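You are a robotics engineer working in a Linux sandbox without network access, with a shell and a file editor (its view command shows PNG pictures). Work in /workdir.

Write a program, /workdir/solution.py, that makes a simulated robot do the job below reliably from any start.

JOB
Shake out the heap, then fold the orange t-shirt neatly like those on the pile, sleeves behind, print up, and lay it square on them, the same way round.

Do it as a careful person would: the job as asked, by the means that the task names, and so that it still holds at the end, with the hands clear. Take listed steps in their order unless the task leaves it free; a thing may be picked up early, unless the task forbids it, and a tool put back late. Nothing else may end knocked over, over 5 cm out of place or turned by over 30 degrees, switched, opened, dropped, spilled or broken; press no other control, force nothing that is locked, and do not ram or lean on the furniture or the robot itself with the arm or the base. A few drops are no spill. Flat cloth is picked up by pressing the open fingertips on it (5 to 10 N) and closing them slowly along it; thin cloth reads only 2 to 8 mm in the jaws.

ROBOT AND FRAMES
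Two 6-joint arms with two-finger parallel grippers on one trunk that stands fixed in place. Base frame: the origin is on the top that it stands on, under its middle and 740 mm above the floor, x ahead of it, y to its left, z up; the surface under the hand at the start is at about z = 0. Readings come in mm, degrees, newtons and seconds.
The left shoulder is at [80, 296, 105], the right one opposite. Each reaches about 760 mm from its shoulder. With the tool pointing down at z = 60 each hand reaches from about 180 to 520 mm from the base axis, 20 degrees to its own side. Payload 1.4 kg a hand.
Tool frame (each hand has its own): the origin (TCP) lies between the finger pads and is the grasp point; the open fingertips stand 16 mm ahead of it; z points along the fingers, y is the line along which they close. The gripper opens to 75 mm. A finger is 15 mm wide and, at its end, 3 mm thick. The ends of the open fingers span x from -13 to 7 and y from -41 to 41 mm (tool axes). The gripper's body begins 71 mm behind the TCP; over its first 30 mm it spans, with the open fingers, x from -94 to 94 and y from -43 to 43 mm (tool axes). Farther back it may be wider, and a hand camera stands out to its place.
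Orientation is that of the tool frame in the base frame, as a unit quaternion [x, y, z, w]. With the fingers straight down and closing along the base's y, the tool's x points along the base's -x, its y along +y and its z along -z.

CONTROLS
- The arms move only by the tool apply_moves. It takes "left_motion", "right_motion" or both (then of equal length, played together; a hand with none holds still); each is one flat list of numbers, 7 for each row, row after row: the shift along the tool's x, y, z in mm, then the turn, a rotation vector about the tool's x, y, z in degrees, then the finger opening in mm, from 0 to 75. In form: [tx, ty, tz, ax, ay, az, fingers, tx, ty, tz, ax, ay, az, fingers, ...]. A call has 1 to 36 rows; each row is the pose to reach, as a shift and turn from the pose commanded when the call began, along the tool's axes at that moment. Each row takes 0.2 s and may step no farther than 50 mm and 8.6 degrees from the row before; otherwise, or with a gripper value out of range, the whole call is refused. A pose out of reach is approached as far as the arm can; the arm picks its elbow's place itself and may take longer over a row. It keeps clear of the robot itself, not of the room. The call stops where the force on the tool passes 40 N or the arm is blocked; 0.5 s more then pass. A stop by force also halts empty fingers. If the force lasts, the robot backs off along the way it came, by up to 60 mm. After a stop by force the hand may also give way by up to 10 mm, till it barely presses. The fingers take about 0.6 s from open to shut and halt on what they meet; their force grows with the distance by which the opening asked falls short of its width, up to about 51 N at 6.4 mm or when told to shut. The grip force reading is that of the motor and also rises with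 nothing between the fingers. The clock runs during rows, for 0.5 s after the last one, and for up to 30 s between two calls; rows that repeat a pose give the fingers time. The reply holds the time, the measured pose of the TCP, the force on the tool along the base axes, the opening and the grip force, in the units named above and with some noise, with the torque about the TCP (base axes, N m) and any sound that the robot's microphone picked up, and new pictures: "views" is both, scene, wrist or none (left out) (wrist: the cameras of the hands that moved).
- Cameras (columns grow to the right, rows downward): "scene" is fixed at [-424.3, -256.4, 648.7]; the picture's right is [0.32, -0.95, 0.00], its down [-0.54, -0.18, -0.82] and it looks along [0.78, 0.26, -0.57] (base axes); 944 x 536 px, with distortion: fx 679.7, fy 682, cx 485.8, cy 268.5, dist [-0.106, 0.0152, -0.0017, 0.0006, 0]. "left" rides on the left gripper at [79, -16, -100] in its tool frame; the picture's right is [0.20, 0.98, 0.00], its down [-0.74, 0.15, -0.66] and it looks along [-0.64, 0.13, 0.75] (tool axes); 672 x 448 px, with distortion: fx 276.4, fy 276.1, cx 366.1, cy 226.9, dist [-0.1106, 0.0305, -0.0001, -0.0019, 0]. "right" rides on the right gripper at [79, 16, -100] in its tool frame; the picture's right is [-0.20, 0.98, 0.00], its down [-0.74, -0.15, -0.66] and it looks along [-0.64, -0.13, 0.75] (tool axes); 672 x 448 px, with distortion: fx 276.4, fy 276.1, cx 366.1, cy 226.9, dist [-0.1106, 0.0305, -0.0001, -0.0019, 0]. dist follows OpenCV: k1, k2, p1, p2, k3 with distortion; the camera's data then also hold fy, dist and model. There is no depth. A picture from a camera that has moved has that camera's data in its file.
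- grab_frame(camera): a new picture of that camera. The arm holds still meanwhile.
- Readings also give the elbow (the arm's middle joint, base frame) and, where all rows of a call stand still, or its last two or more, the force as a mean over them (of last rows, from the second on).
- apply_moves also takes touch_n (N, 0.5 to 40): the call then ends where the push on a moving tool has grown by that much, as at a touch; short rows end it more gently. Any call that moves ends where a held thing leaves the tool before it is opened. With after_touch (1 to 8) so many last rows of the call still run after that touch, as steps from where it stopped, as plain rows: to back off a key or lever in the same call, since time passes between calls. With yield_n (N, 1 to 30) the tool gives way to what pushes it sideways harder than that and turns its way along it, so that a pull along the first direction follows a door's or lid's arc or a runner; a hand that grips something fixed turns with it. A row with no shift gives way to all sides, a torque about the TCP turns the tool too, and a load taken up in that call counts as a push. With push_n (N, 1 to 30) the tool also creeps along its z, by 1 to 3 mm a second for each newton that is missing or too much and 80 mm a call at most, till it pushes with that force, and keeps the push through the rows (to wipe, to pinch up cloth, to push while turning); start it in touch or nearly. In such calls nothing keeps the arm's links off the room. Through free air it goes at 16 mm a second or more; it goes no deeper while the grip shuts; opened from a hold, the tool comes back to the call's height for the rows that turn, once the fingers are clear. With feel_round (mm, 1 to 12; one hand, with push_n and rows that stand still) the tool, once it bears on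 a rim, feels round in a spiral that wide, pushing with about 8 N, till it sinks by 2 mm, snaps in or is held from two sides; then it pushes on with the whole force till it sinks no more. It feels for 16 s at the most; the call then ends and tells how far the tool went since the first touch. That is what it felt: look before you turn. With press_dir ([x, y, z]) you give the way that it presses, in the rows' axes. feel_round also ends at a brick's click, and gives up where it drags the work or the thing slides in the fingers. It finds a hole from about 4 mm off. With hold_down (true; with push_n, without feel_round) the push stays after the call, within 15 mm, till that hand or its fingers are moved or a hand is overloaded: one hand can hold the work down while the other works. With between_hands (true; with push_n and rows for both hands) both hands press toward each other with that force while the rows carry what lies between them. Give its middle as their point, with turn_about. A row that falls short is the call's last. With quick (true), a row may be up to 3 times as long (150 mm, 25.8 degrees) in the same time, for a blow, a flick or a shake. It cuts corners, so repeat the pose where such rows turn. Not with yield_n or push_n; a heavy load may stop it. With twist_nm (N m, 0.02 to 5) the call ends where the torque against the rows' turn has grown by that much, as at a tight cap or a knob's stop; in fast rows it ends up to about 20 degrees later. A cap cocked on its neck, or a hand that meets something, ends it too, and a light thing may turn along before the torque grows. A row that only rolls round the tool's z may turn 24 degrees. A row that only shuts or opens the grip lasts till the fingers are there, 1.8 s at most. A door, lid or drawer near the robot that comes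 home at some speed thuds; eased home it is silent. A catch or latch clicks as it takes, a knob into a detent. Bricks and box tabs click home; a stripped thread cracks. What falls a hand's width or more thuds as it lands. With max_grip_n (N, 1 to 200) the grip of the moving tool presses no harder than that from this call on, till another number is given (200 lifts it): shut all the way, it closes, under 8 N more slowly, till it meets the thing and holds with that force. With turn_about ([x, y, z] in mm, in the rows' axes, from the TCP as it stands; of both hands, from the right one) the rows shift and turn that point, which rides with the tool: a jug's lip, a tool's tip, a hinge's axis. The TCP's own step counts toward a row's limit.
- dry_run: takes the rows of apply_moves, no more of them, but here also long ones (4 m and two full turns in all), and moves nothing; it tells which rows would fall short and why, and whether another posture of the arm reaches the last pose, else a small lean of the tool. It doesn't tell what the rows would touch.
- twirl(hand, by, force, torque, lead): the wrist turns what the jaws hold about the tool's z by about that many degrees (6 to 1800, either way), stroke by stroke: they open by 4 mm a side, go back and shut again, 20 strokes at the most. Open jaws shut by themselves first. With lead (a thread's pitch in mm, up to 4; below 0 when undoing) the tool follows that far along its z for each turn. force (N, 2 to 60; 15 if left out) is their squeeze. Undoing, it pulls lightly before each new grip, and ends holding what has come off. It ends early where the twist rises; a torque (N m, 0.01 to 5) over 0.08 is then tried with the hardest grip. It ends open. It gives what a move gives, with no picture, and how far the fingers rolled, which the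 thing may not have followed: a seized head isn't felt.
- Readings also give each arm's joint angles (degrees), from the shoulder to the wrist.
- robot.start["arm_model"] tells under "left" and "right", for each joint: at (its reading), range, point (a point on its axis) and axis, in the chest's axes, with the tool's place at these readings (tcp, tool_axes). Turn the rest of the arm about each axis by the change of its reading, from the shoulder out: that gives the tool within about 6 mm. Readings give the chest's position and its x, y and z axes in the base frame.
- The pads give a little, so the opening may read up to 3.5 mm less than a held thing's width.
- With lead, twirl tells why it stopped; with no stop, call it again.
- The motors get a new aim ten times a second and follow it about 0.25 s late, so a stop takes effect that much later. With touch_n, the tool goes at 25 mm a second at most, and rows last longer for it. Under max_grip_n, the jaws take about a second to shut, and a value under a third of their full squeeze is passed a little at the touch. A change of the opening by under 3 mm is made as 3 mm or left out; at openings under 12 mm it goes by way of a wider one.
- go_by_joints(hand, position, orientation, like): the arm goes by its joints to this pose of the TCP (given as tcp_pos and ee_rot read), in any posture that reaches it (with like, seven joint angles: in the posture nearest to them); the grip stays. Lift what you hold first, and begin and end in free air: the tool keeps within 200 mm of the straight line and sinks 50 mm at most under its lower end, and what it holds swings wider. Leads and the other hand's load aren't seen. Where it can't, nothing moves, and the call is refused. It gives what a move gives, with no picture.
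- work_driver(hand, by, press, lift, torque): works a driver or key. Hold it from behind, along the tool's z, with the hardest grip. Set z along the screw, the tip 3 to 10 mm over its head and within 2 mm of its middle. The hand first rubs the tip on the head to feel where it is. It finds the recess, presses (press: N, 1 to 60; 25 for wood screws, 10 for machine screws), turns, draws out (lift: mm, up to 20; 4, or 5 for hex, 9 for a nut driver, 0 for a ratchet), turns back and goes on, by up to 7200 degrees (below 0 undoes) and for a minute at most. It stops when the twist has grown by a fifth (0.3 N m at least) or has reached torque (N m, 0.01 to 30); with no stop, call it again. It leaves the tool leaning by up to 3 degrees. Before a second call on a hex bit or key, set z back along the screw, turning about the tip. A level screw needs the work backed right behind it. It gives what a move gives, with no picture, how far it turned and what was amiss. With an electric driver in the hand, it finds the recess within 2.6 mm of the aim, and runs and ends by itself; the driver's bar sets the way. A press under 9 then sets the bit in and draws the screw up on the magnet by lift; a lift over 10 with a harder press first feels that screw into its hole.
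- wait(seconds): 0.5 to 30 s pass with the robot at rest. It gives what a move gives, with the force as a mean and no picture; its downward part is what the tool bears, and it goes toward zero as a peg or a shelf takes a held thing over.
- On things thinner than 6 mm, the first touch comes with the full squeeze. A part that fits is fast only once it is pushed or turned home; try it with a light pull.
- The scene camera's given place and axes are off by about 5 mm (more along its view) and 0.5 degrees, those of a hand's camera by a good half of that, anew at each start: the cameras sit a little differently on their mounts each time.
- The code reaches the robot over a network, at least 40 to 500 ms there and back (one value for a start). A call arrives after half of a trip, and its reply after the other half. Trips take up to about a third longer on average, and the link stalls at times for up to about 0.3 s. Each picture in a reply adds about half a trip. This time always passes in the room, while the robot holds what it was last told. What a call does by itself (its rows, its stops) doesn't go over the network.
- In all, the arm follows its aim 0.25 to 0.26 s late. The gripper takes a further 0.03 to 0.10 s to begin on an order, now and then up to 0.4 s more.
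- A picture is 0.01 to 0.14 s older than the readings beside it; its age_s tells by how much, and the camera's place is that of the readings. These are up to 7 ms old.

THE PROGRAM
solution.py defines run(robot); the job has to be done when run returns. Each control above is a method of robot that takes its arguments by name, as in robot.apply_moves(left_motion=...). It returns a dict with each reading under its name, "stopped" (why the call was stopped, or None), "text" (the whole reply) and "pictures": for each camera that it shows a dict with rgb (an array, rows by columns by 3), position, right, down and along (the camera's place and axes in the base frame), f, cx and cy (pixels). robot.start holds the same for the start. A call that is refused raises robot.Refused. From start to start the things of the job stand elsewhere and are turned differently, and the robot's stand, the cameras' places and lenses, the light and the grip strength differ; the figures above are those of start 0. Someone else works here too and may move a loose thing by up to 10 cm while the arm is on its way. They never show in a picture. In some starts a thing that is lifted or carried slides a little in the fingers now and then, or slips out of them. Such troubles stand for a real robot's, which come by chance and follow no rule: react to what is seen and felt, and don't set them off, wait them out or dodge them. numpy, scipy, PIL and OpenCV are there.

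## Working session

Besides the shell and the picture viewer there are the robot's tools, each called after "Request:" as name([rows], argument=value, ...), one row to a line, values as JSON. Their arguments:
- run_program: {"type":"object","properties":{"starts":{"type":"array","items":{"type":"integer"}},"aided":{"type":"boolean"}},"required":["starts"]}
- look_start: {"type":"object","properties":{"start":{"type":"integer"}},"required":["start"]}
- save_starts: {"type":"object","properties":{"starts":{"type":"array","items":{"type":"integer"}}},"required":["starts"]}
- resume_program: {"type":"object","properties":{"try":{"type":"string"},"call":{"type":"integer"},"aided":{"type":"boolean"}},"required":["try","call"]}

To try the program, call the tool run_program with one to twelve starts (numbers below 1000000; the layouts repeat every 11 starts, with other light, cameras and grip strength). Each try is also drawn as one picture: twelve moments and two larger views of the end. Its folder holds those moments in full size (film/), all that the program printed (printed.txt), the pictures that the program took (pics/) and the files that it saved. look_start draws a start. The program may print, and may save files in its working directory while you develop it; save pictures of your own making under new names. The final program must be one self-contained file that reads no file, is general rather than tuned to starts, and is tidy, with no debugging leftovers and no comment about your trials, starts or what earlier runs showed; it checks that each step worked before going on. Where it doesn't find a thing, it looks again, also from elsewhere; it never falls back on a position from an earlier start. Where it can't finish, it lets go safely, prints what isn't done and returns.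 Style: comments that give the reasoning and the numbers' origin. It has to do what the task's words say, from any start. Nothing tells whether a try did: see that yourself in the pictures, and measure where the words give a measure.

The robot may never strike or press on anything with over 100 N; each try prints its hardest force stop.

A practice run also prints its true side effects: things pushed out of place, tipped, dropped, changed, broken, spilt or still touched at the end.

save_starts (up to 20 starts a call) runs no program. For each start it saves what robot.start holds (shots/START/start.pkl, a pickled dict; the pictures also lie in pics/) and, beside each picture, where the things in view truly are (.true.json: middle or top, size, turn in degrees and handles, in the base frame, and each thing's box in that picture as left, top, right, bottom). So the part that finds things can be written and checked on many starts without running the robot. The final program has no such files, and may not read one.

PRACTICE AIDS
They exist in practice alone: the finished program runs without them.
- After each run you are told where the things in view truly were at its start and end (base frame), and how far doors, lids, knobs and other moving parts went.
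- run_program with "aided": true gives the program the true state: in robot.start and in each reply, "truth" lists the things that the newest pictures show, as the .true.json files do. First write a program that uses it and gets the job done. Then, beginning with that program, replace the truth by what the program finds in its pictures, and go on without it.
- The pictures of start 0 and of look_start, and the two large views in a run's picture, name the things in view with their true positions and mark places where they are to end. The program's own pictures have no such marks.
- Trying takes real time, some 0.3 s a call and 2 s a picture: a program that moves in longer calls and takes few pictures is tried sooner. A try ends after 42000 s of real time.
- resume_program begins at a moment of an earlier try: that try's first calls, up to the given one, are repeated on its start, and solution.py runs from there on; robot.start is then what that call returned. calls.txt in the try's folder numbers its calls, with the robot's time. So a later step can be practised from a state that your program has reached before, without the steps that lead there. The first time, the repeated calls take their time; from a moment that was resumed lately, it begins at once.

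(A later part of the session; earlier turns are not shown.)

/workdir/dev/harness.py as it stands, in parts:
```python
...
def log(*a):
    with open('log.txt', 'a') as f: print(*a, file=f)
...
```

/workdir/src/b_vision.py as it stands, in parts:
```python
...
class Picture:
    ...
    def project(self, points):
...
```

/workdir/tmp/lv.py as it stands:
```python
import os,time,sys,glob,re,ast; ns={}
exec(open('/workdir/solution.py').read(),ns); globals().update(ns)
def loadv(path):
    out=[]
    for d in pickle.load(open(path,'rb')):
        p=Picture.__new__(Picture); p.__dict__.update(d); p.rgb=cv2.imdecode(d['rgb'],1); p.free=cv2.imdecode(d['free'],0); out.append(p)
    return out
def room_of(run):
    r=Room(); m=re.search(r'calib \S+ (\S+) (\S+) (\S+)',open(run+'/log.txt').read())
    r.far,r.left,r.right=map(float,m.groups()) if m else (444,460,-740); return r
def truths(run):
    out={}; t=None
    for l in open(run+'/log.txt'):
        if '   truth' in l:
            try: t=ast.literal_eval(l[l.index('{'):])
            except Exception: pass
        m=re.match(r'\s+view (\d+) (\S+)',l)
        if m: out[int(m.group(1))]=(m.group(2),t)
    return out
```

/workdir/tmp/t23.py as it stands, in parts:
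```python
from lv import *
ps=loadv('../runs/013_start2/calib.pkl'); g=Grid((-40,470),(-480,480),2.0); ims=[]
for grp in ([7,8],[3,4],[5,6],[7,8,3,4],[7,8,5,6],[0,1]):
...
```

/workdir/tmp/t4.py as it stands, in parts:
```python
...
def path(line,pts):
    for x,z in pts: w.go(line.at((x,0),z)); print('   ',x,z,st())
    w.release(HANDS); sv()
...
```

View /workdir/tmp/m.jpg

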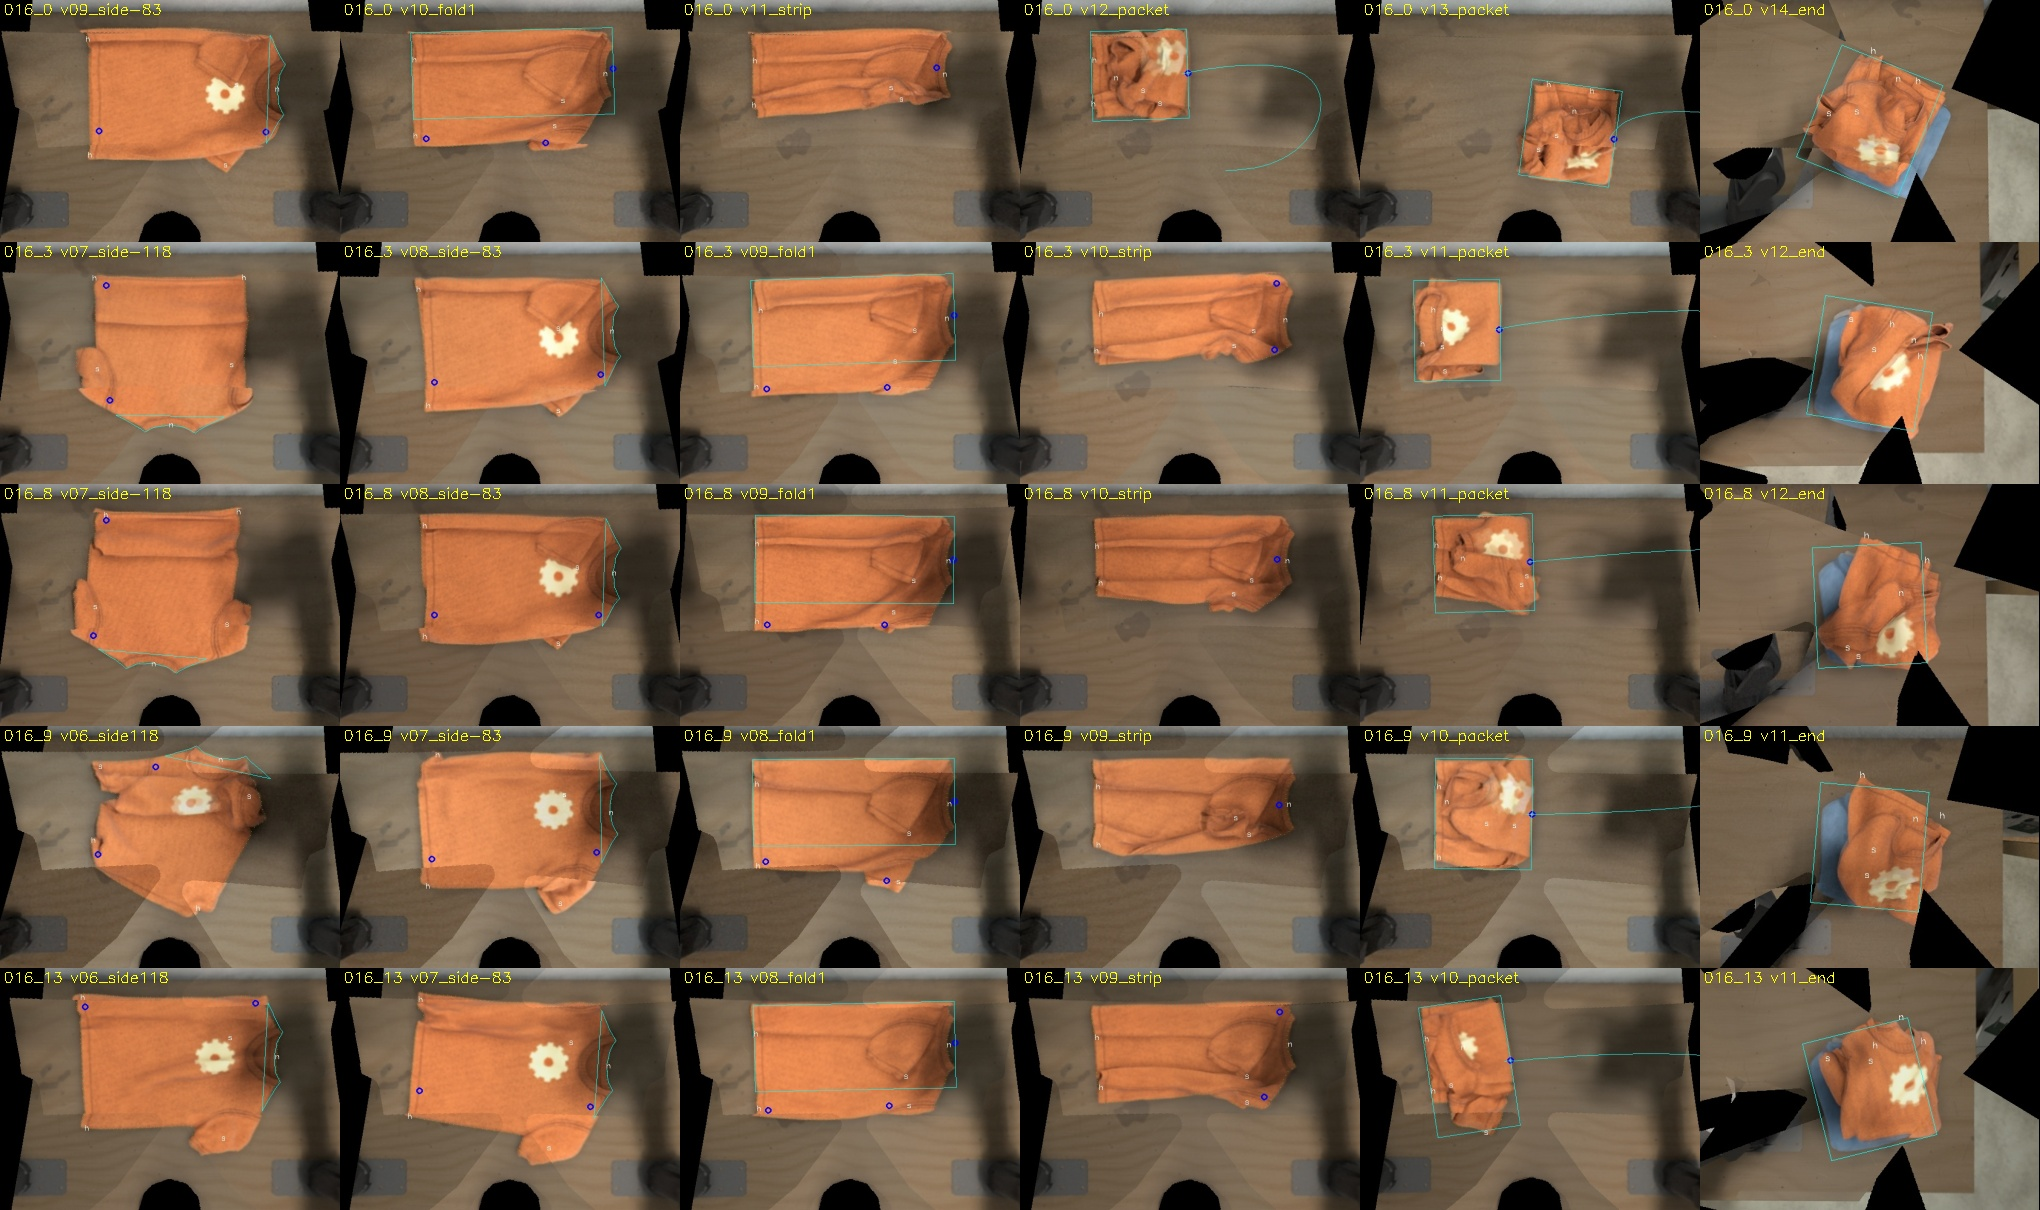

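```bash
cd /workdir; f=""; for s in 0 3 8 9 13; do f="$f $(ls runs/016_start$s/h*.jpg | tail -4)"; done; python3 - $f <<'E'
import sys,cv2,numpy as np
ims=[]
for f in sys.argv[1:]:
    im=cv2.imread(f); l=np.log(im.astype(np.float32)+4); m=(l[...,2]-l[...,0]>0.95)&(im[...,2]>130)
    m[:,:200]=0
    ys,xs=np.nonzero(m); cx,cy=int(np.median(xs)),int(np.median(ys)); x0=np.clip(cx-170,0,im.shape[1]-340); y0=np.clip(cy-140,0,im.shape[0]-240)
    c=cv2.resize(im[y0:y0+240,x0:x0+340],(500,353),interpolation=cv2.INTER_CUBIC); cv2.putText(c,f[9:-4],(3,14),0,.5,(0,255,255),1); ims.append(c)
cv2.imwrite('tmp/m.jpg',np.vstack([np.hstack(ims[i:i+4]) for i in range(0,20,4)]))
E
for s in 0 3 8 9 13; do echo == $s; grep -E "^(variant|strip|packet|flaps|tow|grip|tip|span)" runs/016_start$s/log.txt | tail -9 | cut -c1-130; done
```

```text
== 0
strip half 84 length 388 misfit 3.0 [148. 144. 154. 159. 161.]
packet [324.7  97.7] 91.7750620133349 [187.1 173.8] fill 0.77
tow plan cost 1047 lead 180
grip at 84 planned 82
tip [137.3 -68.6  14.1] wanted [137.1 -68.5  14. ]
packet [212.1 -78.4] -8.0 [188.1 176. ] fill 0.94
tow plan cost 22 lead -90
grip at 75 planned 76
tip [ 150.9 -577.6   57. ] wanted [ 150.9 -577.6   57. ]
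== 3
span 319.2206996159626
span 339.9786167634353
strip half 82 length 393 misfit 1.5 [223. 230. 223. 224. 224.]
flaps {'left': np.float64(28.995928157106675), 'right': np.float64(36.93239110416641)}
strip half 89 length 387 misfit 1.5 [169. 150. 152. 159. 162.]
packet [299.  141.6] 90.56660401749245 [166.8 195.4] fill 0.90
tow plan cost 285 lead 180
grip at 65 planned 71
tip [  50.1 -496.9   57. ] wanted [  50.1 -496.9   57. ]
== 8
span 323.3217153615862
span 343.1886258461166
strip half 85 length 386 misfit 2.6 [215. 227. 217. 222. 226.]
flaps {'left': np.float64(27.99997573755951), 'right': np.float64(29.56801320770765)}
strip half 84 length 382 misfit 2.9 [182. 184. 169. 163. 156.]
packet [316.8  90. ] 91.4790505383908 [193.4 187.9] fill 0.88
tow plan cost 368 lead 180
grip at 73 planned 85
tip [ 111.4 -508.8   57. ] wanted [ 111.4 -508.8   57. ]
== 9
span 293.31811005367047
span 349.4662809264752
strip half 84 length 392 misfit 1.5 [196. 253. 217. 216. 214.]
flaps {'left': np.float64(14.97979910754006), 'right': np.float64(54.10302063449666)}
strip half 81 length 387 misfit 1.8 [162. 174. 180. 184. 180.]
packet [299.6  90.8] 89.33054890681385 [188.2 214.4] fill 0.83
tow plan cost 1224 lead 180
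grip at 78 planned 82
tip [ 141.6 -464.2   57. ] wanted [ 141.6 -464.2   57. ]
== 13
span 337.426485177071
span 350.4792031708537
strip half 81 length 390 misfit 2.0 [215. 214. 222. 224. 219.]
flaps {'left': np.float64(20.94906073746634), 'right': np.float64(17.24580449839803)}
strip half 73 length 384 misfit 2.2 [204. 191. 175. 183. 187.]
packet [279.1 117.8] 98.50986728949933 [161.5 254.7] fill 0.87
tow plan cost 270 lead 180
grip at 64 planned 69
tip [  72.2 -536.4   57. ] wanted [  72.2 -536.4   57. ]
numpy/_core/fromnumeric.py:3860: RuntimeWarning: Mean of empty slice.
  return _methods._mean(a, axis=axis, dtype=dtype,
numpy/_core/_methods.py:144: RuntimeWarning: invalid value encountered in scalar divide
  ret = ret.dtype.type(ret / rcount)
Traceback (most recent call last):
  File "<stdin>", line 6, in <module>
ValueError: cannot convert float NaN to integer
```

View /workdir/tmp/m.jpg

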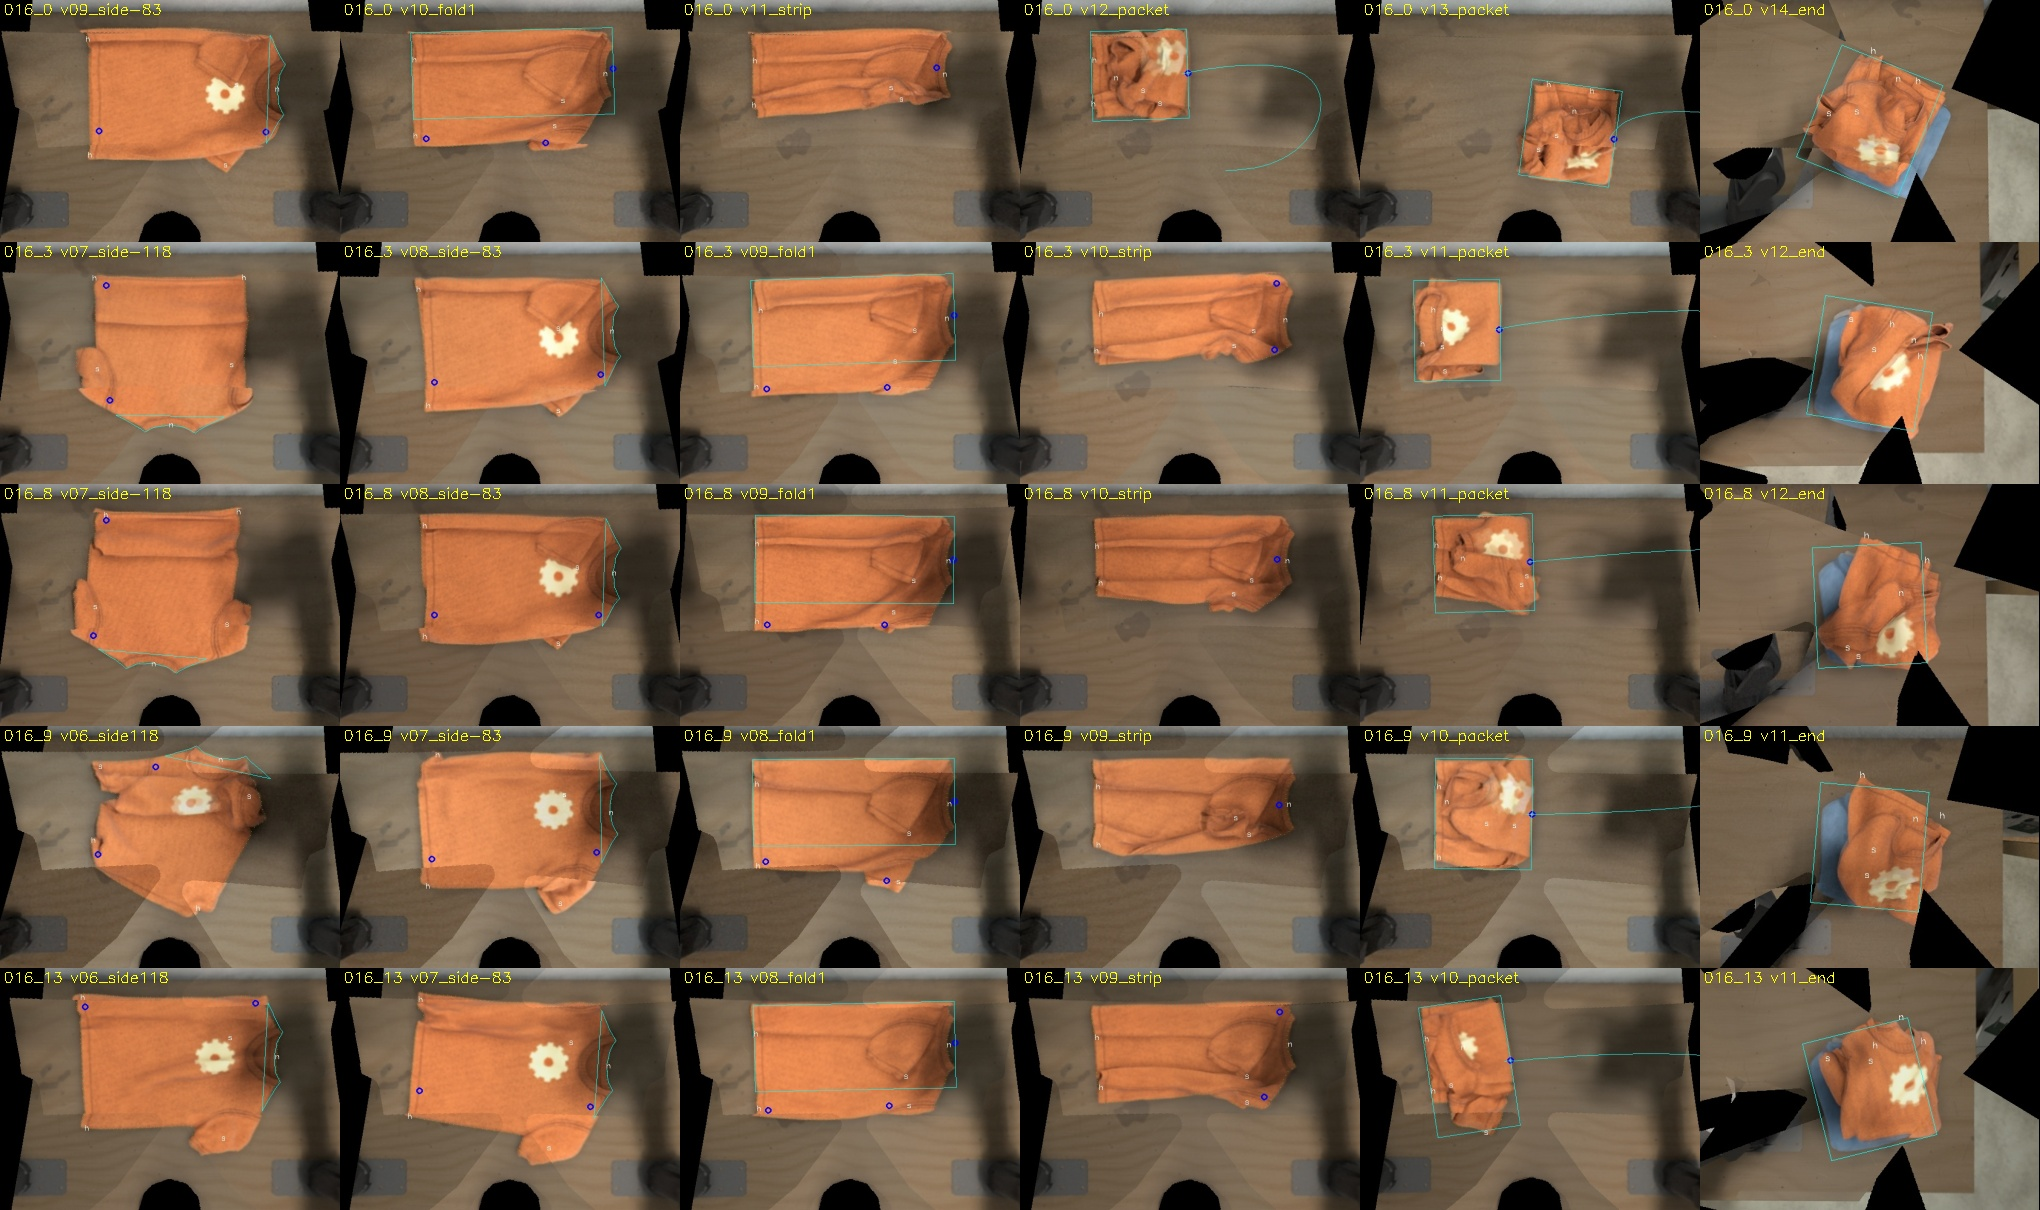

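```bash
cd /workdir/tmp; cat > crop.py <<'E'
# crop.py out cols file:x,y,z,size ...
from lv import *
ims=[]; cols=int(sys.argv[2])
for a in sys.argv[3:]:
    f,spec=a.split(':'); x,y,z,size=map(float,spec.split(',')); p=loadv(os.path.dirname(f)+'/calib.pkl')[2]; im=cv2.imread(f)
    c=np.array([x,y,z]); u,v=p.project(c[None])[0]; r=size*p.matrix[0,0]/np.linalg.norm(c-p.place)/2; k=250/r
    o=cv2.warpAffine(im,np.array([[k,0,250-k*u],[0,k,175-k*v]]),(500,350),flags=cv2.INTER_CUBIC); cv2.putText(o,f[12:-4],(3,14),0,.5,(0,255,255),1); ims.append(o)
while len(ims)%cols: ims.append(0*ims[0])
cv2.imwrite(sys.argv[1],np.vstack([np.hstack(ims[i:i+cols]) for i in range(0,len(ims),cols)]))
E
a=""; for s in 0 3 8 9 13; do for f in $(ls ../runs/016_start$s/h*mid.jpg ../runs/016_start$s/h*packet.jpg); do a="$a $f:290,30,40,480"; done; a="$a $(ls ../runs/016_start$s/h*tow.jpg | tail -1):200,-450,50,480"; done; python3 crop.py m.jpg 4 $a
```

```text
(no output)
```

View /workdir/tmp/m.jpg

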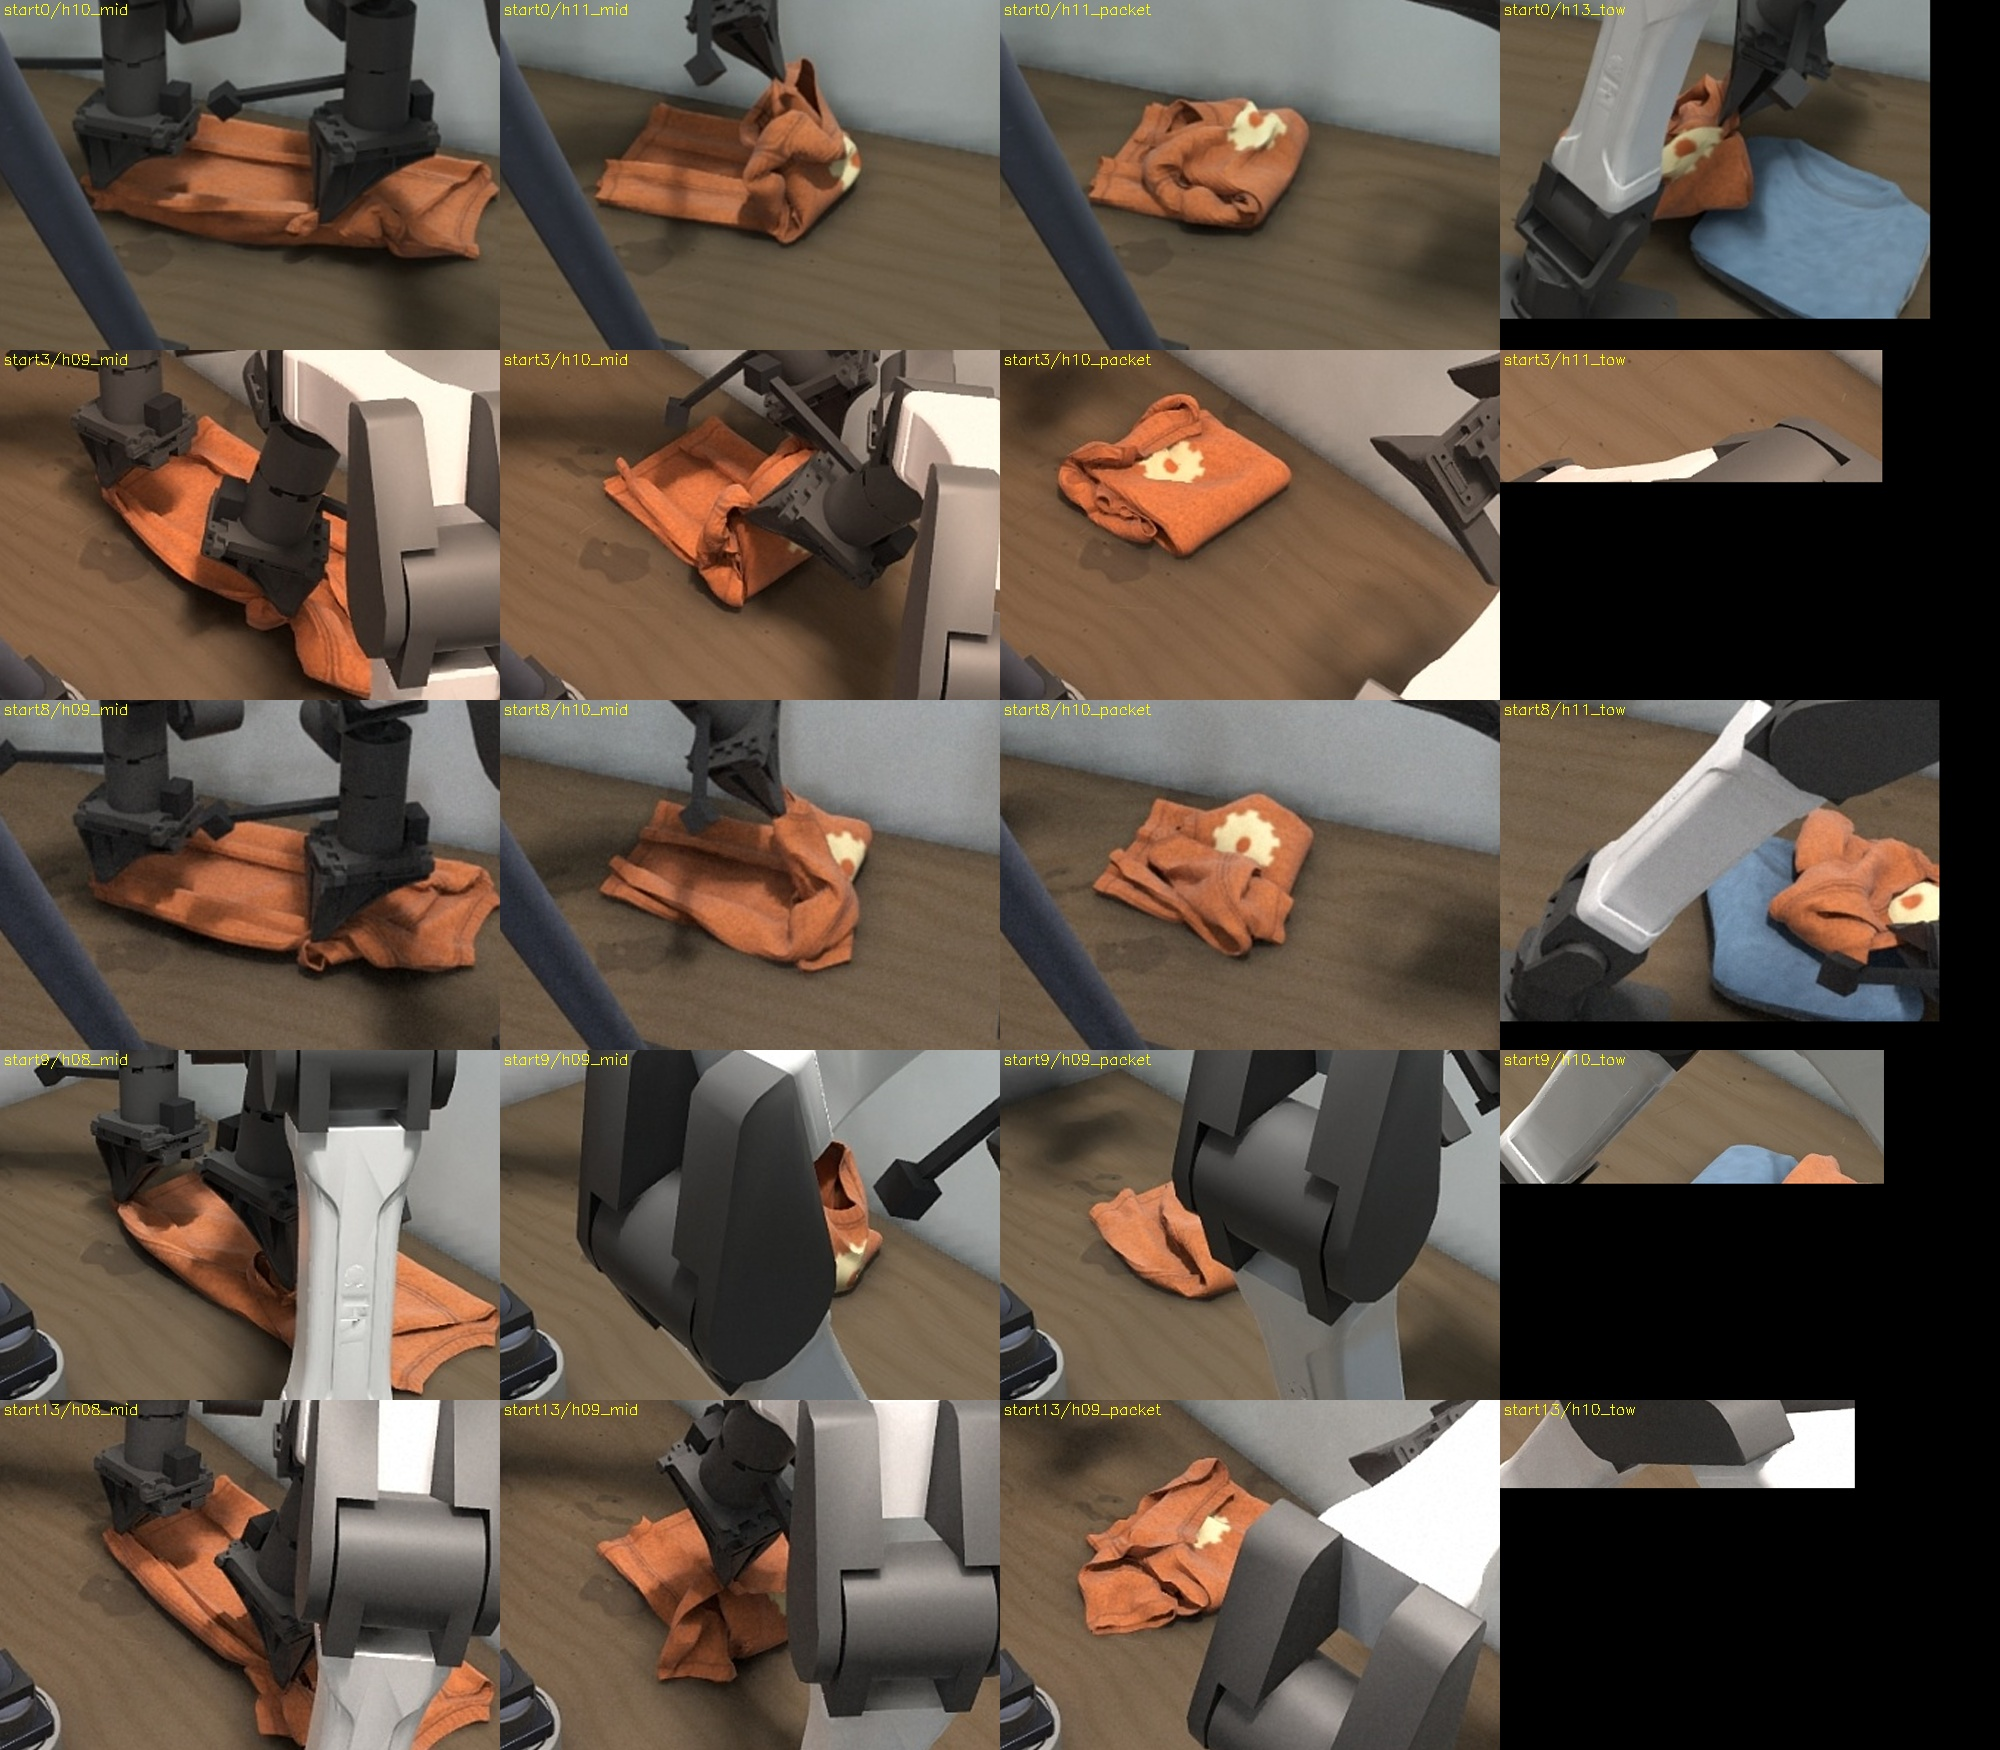

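```bash
cd /workdir; ls; wc -l src/*.py dev/*.py; cat dev/harness.py dev/mk.sh
```

```text
__pycache__
dev
pics
runs
shots
solution.py
src
start0
tmp
   313 src/a_motion.py
   211 src/b_vision.py
   137 src/c_look.py
   242 src/d_hands.py
   208 src/e_spread.py
    29 dev/common.py
    16 dev/e1.py
   135 dev/e10.py
    36 dev/e2.py
    43 dev/e3.py
    32 dev/e4.py
    19 dev/e5.py
    65 dev/e6.py
    27 dev/e7.py
   121 dev/e8.py
   147 dev/e9.py
    62 dev/harness.py
    98 dev/lib0.py
    22 dev/lib1.py
     1 dev/none.py
  1964 total


# ================================================================ development harness
import os, pickle, time, traceback, re
START = int(re.search(r'start(\d+)', os.getcwd()).group(1)) if re.search(r'start(\d+)', os.getcwd()) else -1
T0 = time.time()
np.set_printoptions(suppress=True, linewidth=170, precision=1)
def log(*a):
    with open('log.txt', 'a') as f: print(*a, file=f)
class Spy:
    def __init__(s, robot): s.r, s.start, s.Refused, s.n, s.truth = robot, robot.start, robot.Refused, 0, None
    def __getattr__(s, name):
        def call(**kw):
            r = getattr(s.r, name)(**kw); s.n += 1
            if name != 'grab_frame':
                rows = max([len(kw.get(h + '_motion', ())) // 7 for h in HANDS])
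                log('#%d %s %d rows t=%.1f wall=%.0f %s' % (s.n, name[:5], rows, r.get('time', -1), time.time() - T0, r.get('stopped') or ''),
                    *['| %s %s F%s o%.1f g%.0f' % (h[0], np.round(r[h + '_tcp_pos']), np.round(r[h + '_ft_force']), r[h + '_opening'], r[h + '_grip_force']) for h in HANDS if h + '_motion' in kw],
                    *[k for k in r if ' hand ' in k or 'sound' in k or 'heard' in k])
            for t in (r.get("truth") or [] if name == "grab_frame" else []):
                if 'orange' in t['name']:
                    s.truth = t
                    log('#%d   truth' % s.n, {k: t[k] for k in t if k in ('own_corners', 'neck', 'lies_open', 'top_z', 'size', 'yaw')})
            return r
        return call
def mosaic(sight, z=3):
    pts = sight.grid.at(z); acc = 0; ws = 1e-6
    for p in sight.pictures:
        w = (p.sample(p.free, pts) > 0) * (p.place[2] / np.linalg.norm(pts - p.place, axis=-1)) ** 12
        acc = acc + w[..., None] * p.sample(p.rgb, pts); ws = ws + w
    return np.ascontiguousarray((acc / ws[..., None]).astype(np.uint8)[..., ::-1])
COUNT = [0]
def show(sight, tag, marks=(), lines=(), spy=None, grid=None, z=3):
    COUNT[0] += 1
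    big = Sight.__new__(Sight); big.grid = grid or Grid((0, 470), (-330, 330), 1.0); big.pictures = sight.pictures
    im = mosaic(big, z); px = lambda p: tuple(int(round(v)) for v in big.grid.to_cell(np.asarray(p)[:2])[::-1])
    for p in sight.outline[::4]: cv2.circle(im, px(p), 0, (0, 255, 0))
    for m in marks: cv2.circle(im, px(m), 5, (255, 0, 0), 2)
    for l in lines: cv2.polylines(im, [np.array([px(p) for p in l])], True, (255, 255, 0), 1)
    if spy and spy.truth and 'own_corners' in spy.truth:
        for n, c in zip(('h', 'h', 's', 's', 'n'), spy.truth['own_corners'] + [spy.truth['neck']]):
            cv2.putText(im, n, np.add(px(c), (-4, 4)), 0, .5, (255, 255, 255), 1)
    cv2.imwrite('v%02d_%s.jpg' % (COUNT[0], tag), im)
    with open('v%02d.pkl' % COUNT[0], 'wb') as f:
        pickle.dump([dict(p.__dict__, rgb=cv2.imencode('.png', p.rgb)[1], free=cv2.imencode('.png', p.free)[1]) for p in sight.pictures], f)
    log('  view', COUNT[0], tag, 'call', spy.n if spy else '', 'area %.0f unseen %d' % (sight.area, len(sight.unseen)))
def save_state(w):
    with open('/workdir/dev/state/%d.pkl' % START, 'wb') as f:
        pickle.dump((w.room.__dict__, {h: {k: v for k, v in w.arms[h].__dict__.items() if k != 'room'} for h in HANDS}), f)
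def resume(cls, spy):
    w = cls.__new__(cls); w.robot, w.reply, w.room = spy, spy.start, Room()
    room, arms = pickle.load(open('/workdir/dev/state/%d.pkl' % START, 'rb')); w.room.__dict__.update(room); w.arms = {}
    for h in HANDS:
        a = w.arms[h] = Arm.__new__(Arm); a.__dict__.update(arms[h]); a.room = w.room
    w.adrift = set(HANDS); w.anchor()
    for h in HANDS:
        w.arms[h].grip = OPEN if w.reply[h + '_opening'] > 15 else 0.0
    return w
def run(robot):
    try: experiment(Spy(robot))
    except Exception:
        log(traceback.format_exc()); print(traceback.format_exc().splitlines()[-1][-120:])
#!/bin/bash
# mk.sh experiment-file [extra src files]
cd /workdir
( echo 'import os; os.environ["OPENBLAS_NUM_THREADS"]="1"; os.environ["OMP_NUM_THREADS"]="1"'; cat src/[a-z]_*.py ${@:2} dev/harness.py $1 ) > solution.py; python3 -m py_compile solution.py && wc -l solution.py
```

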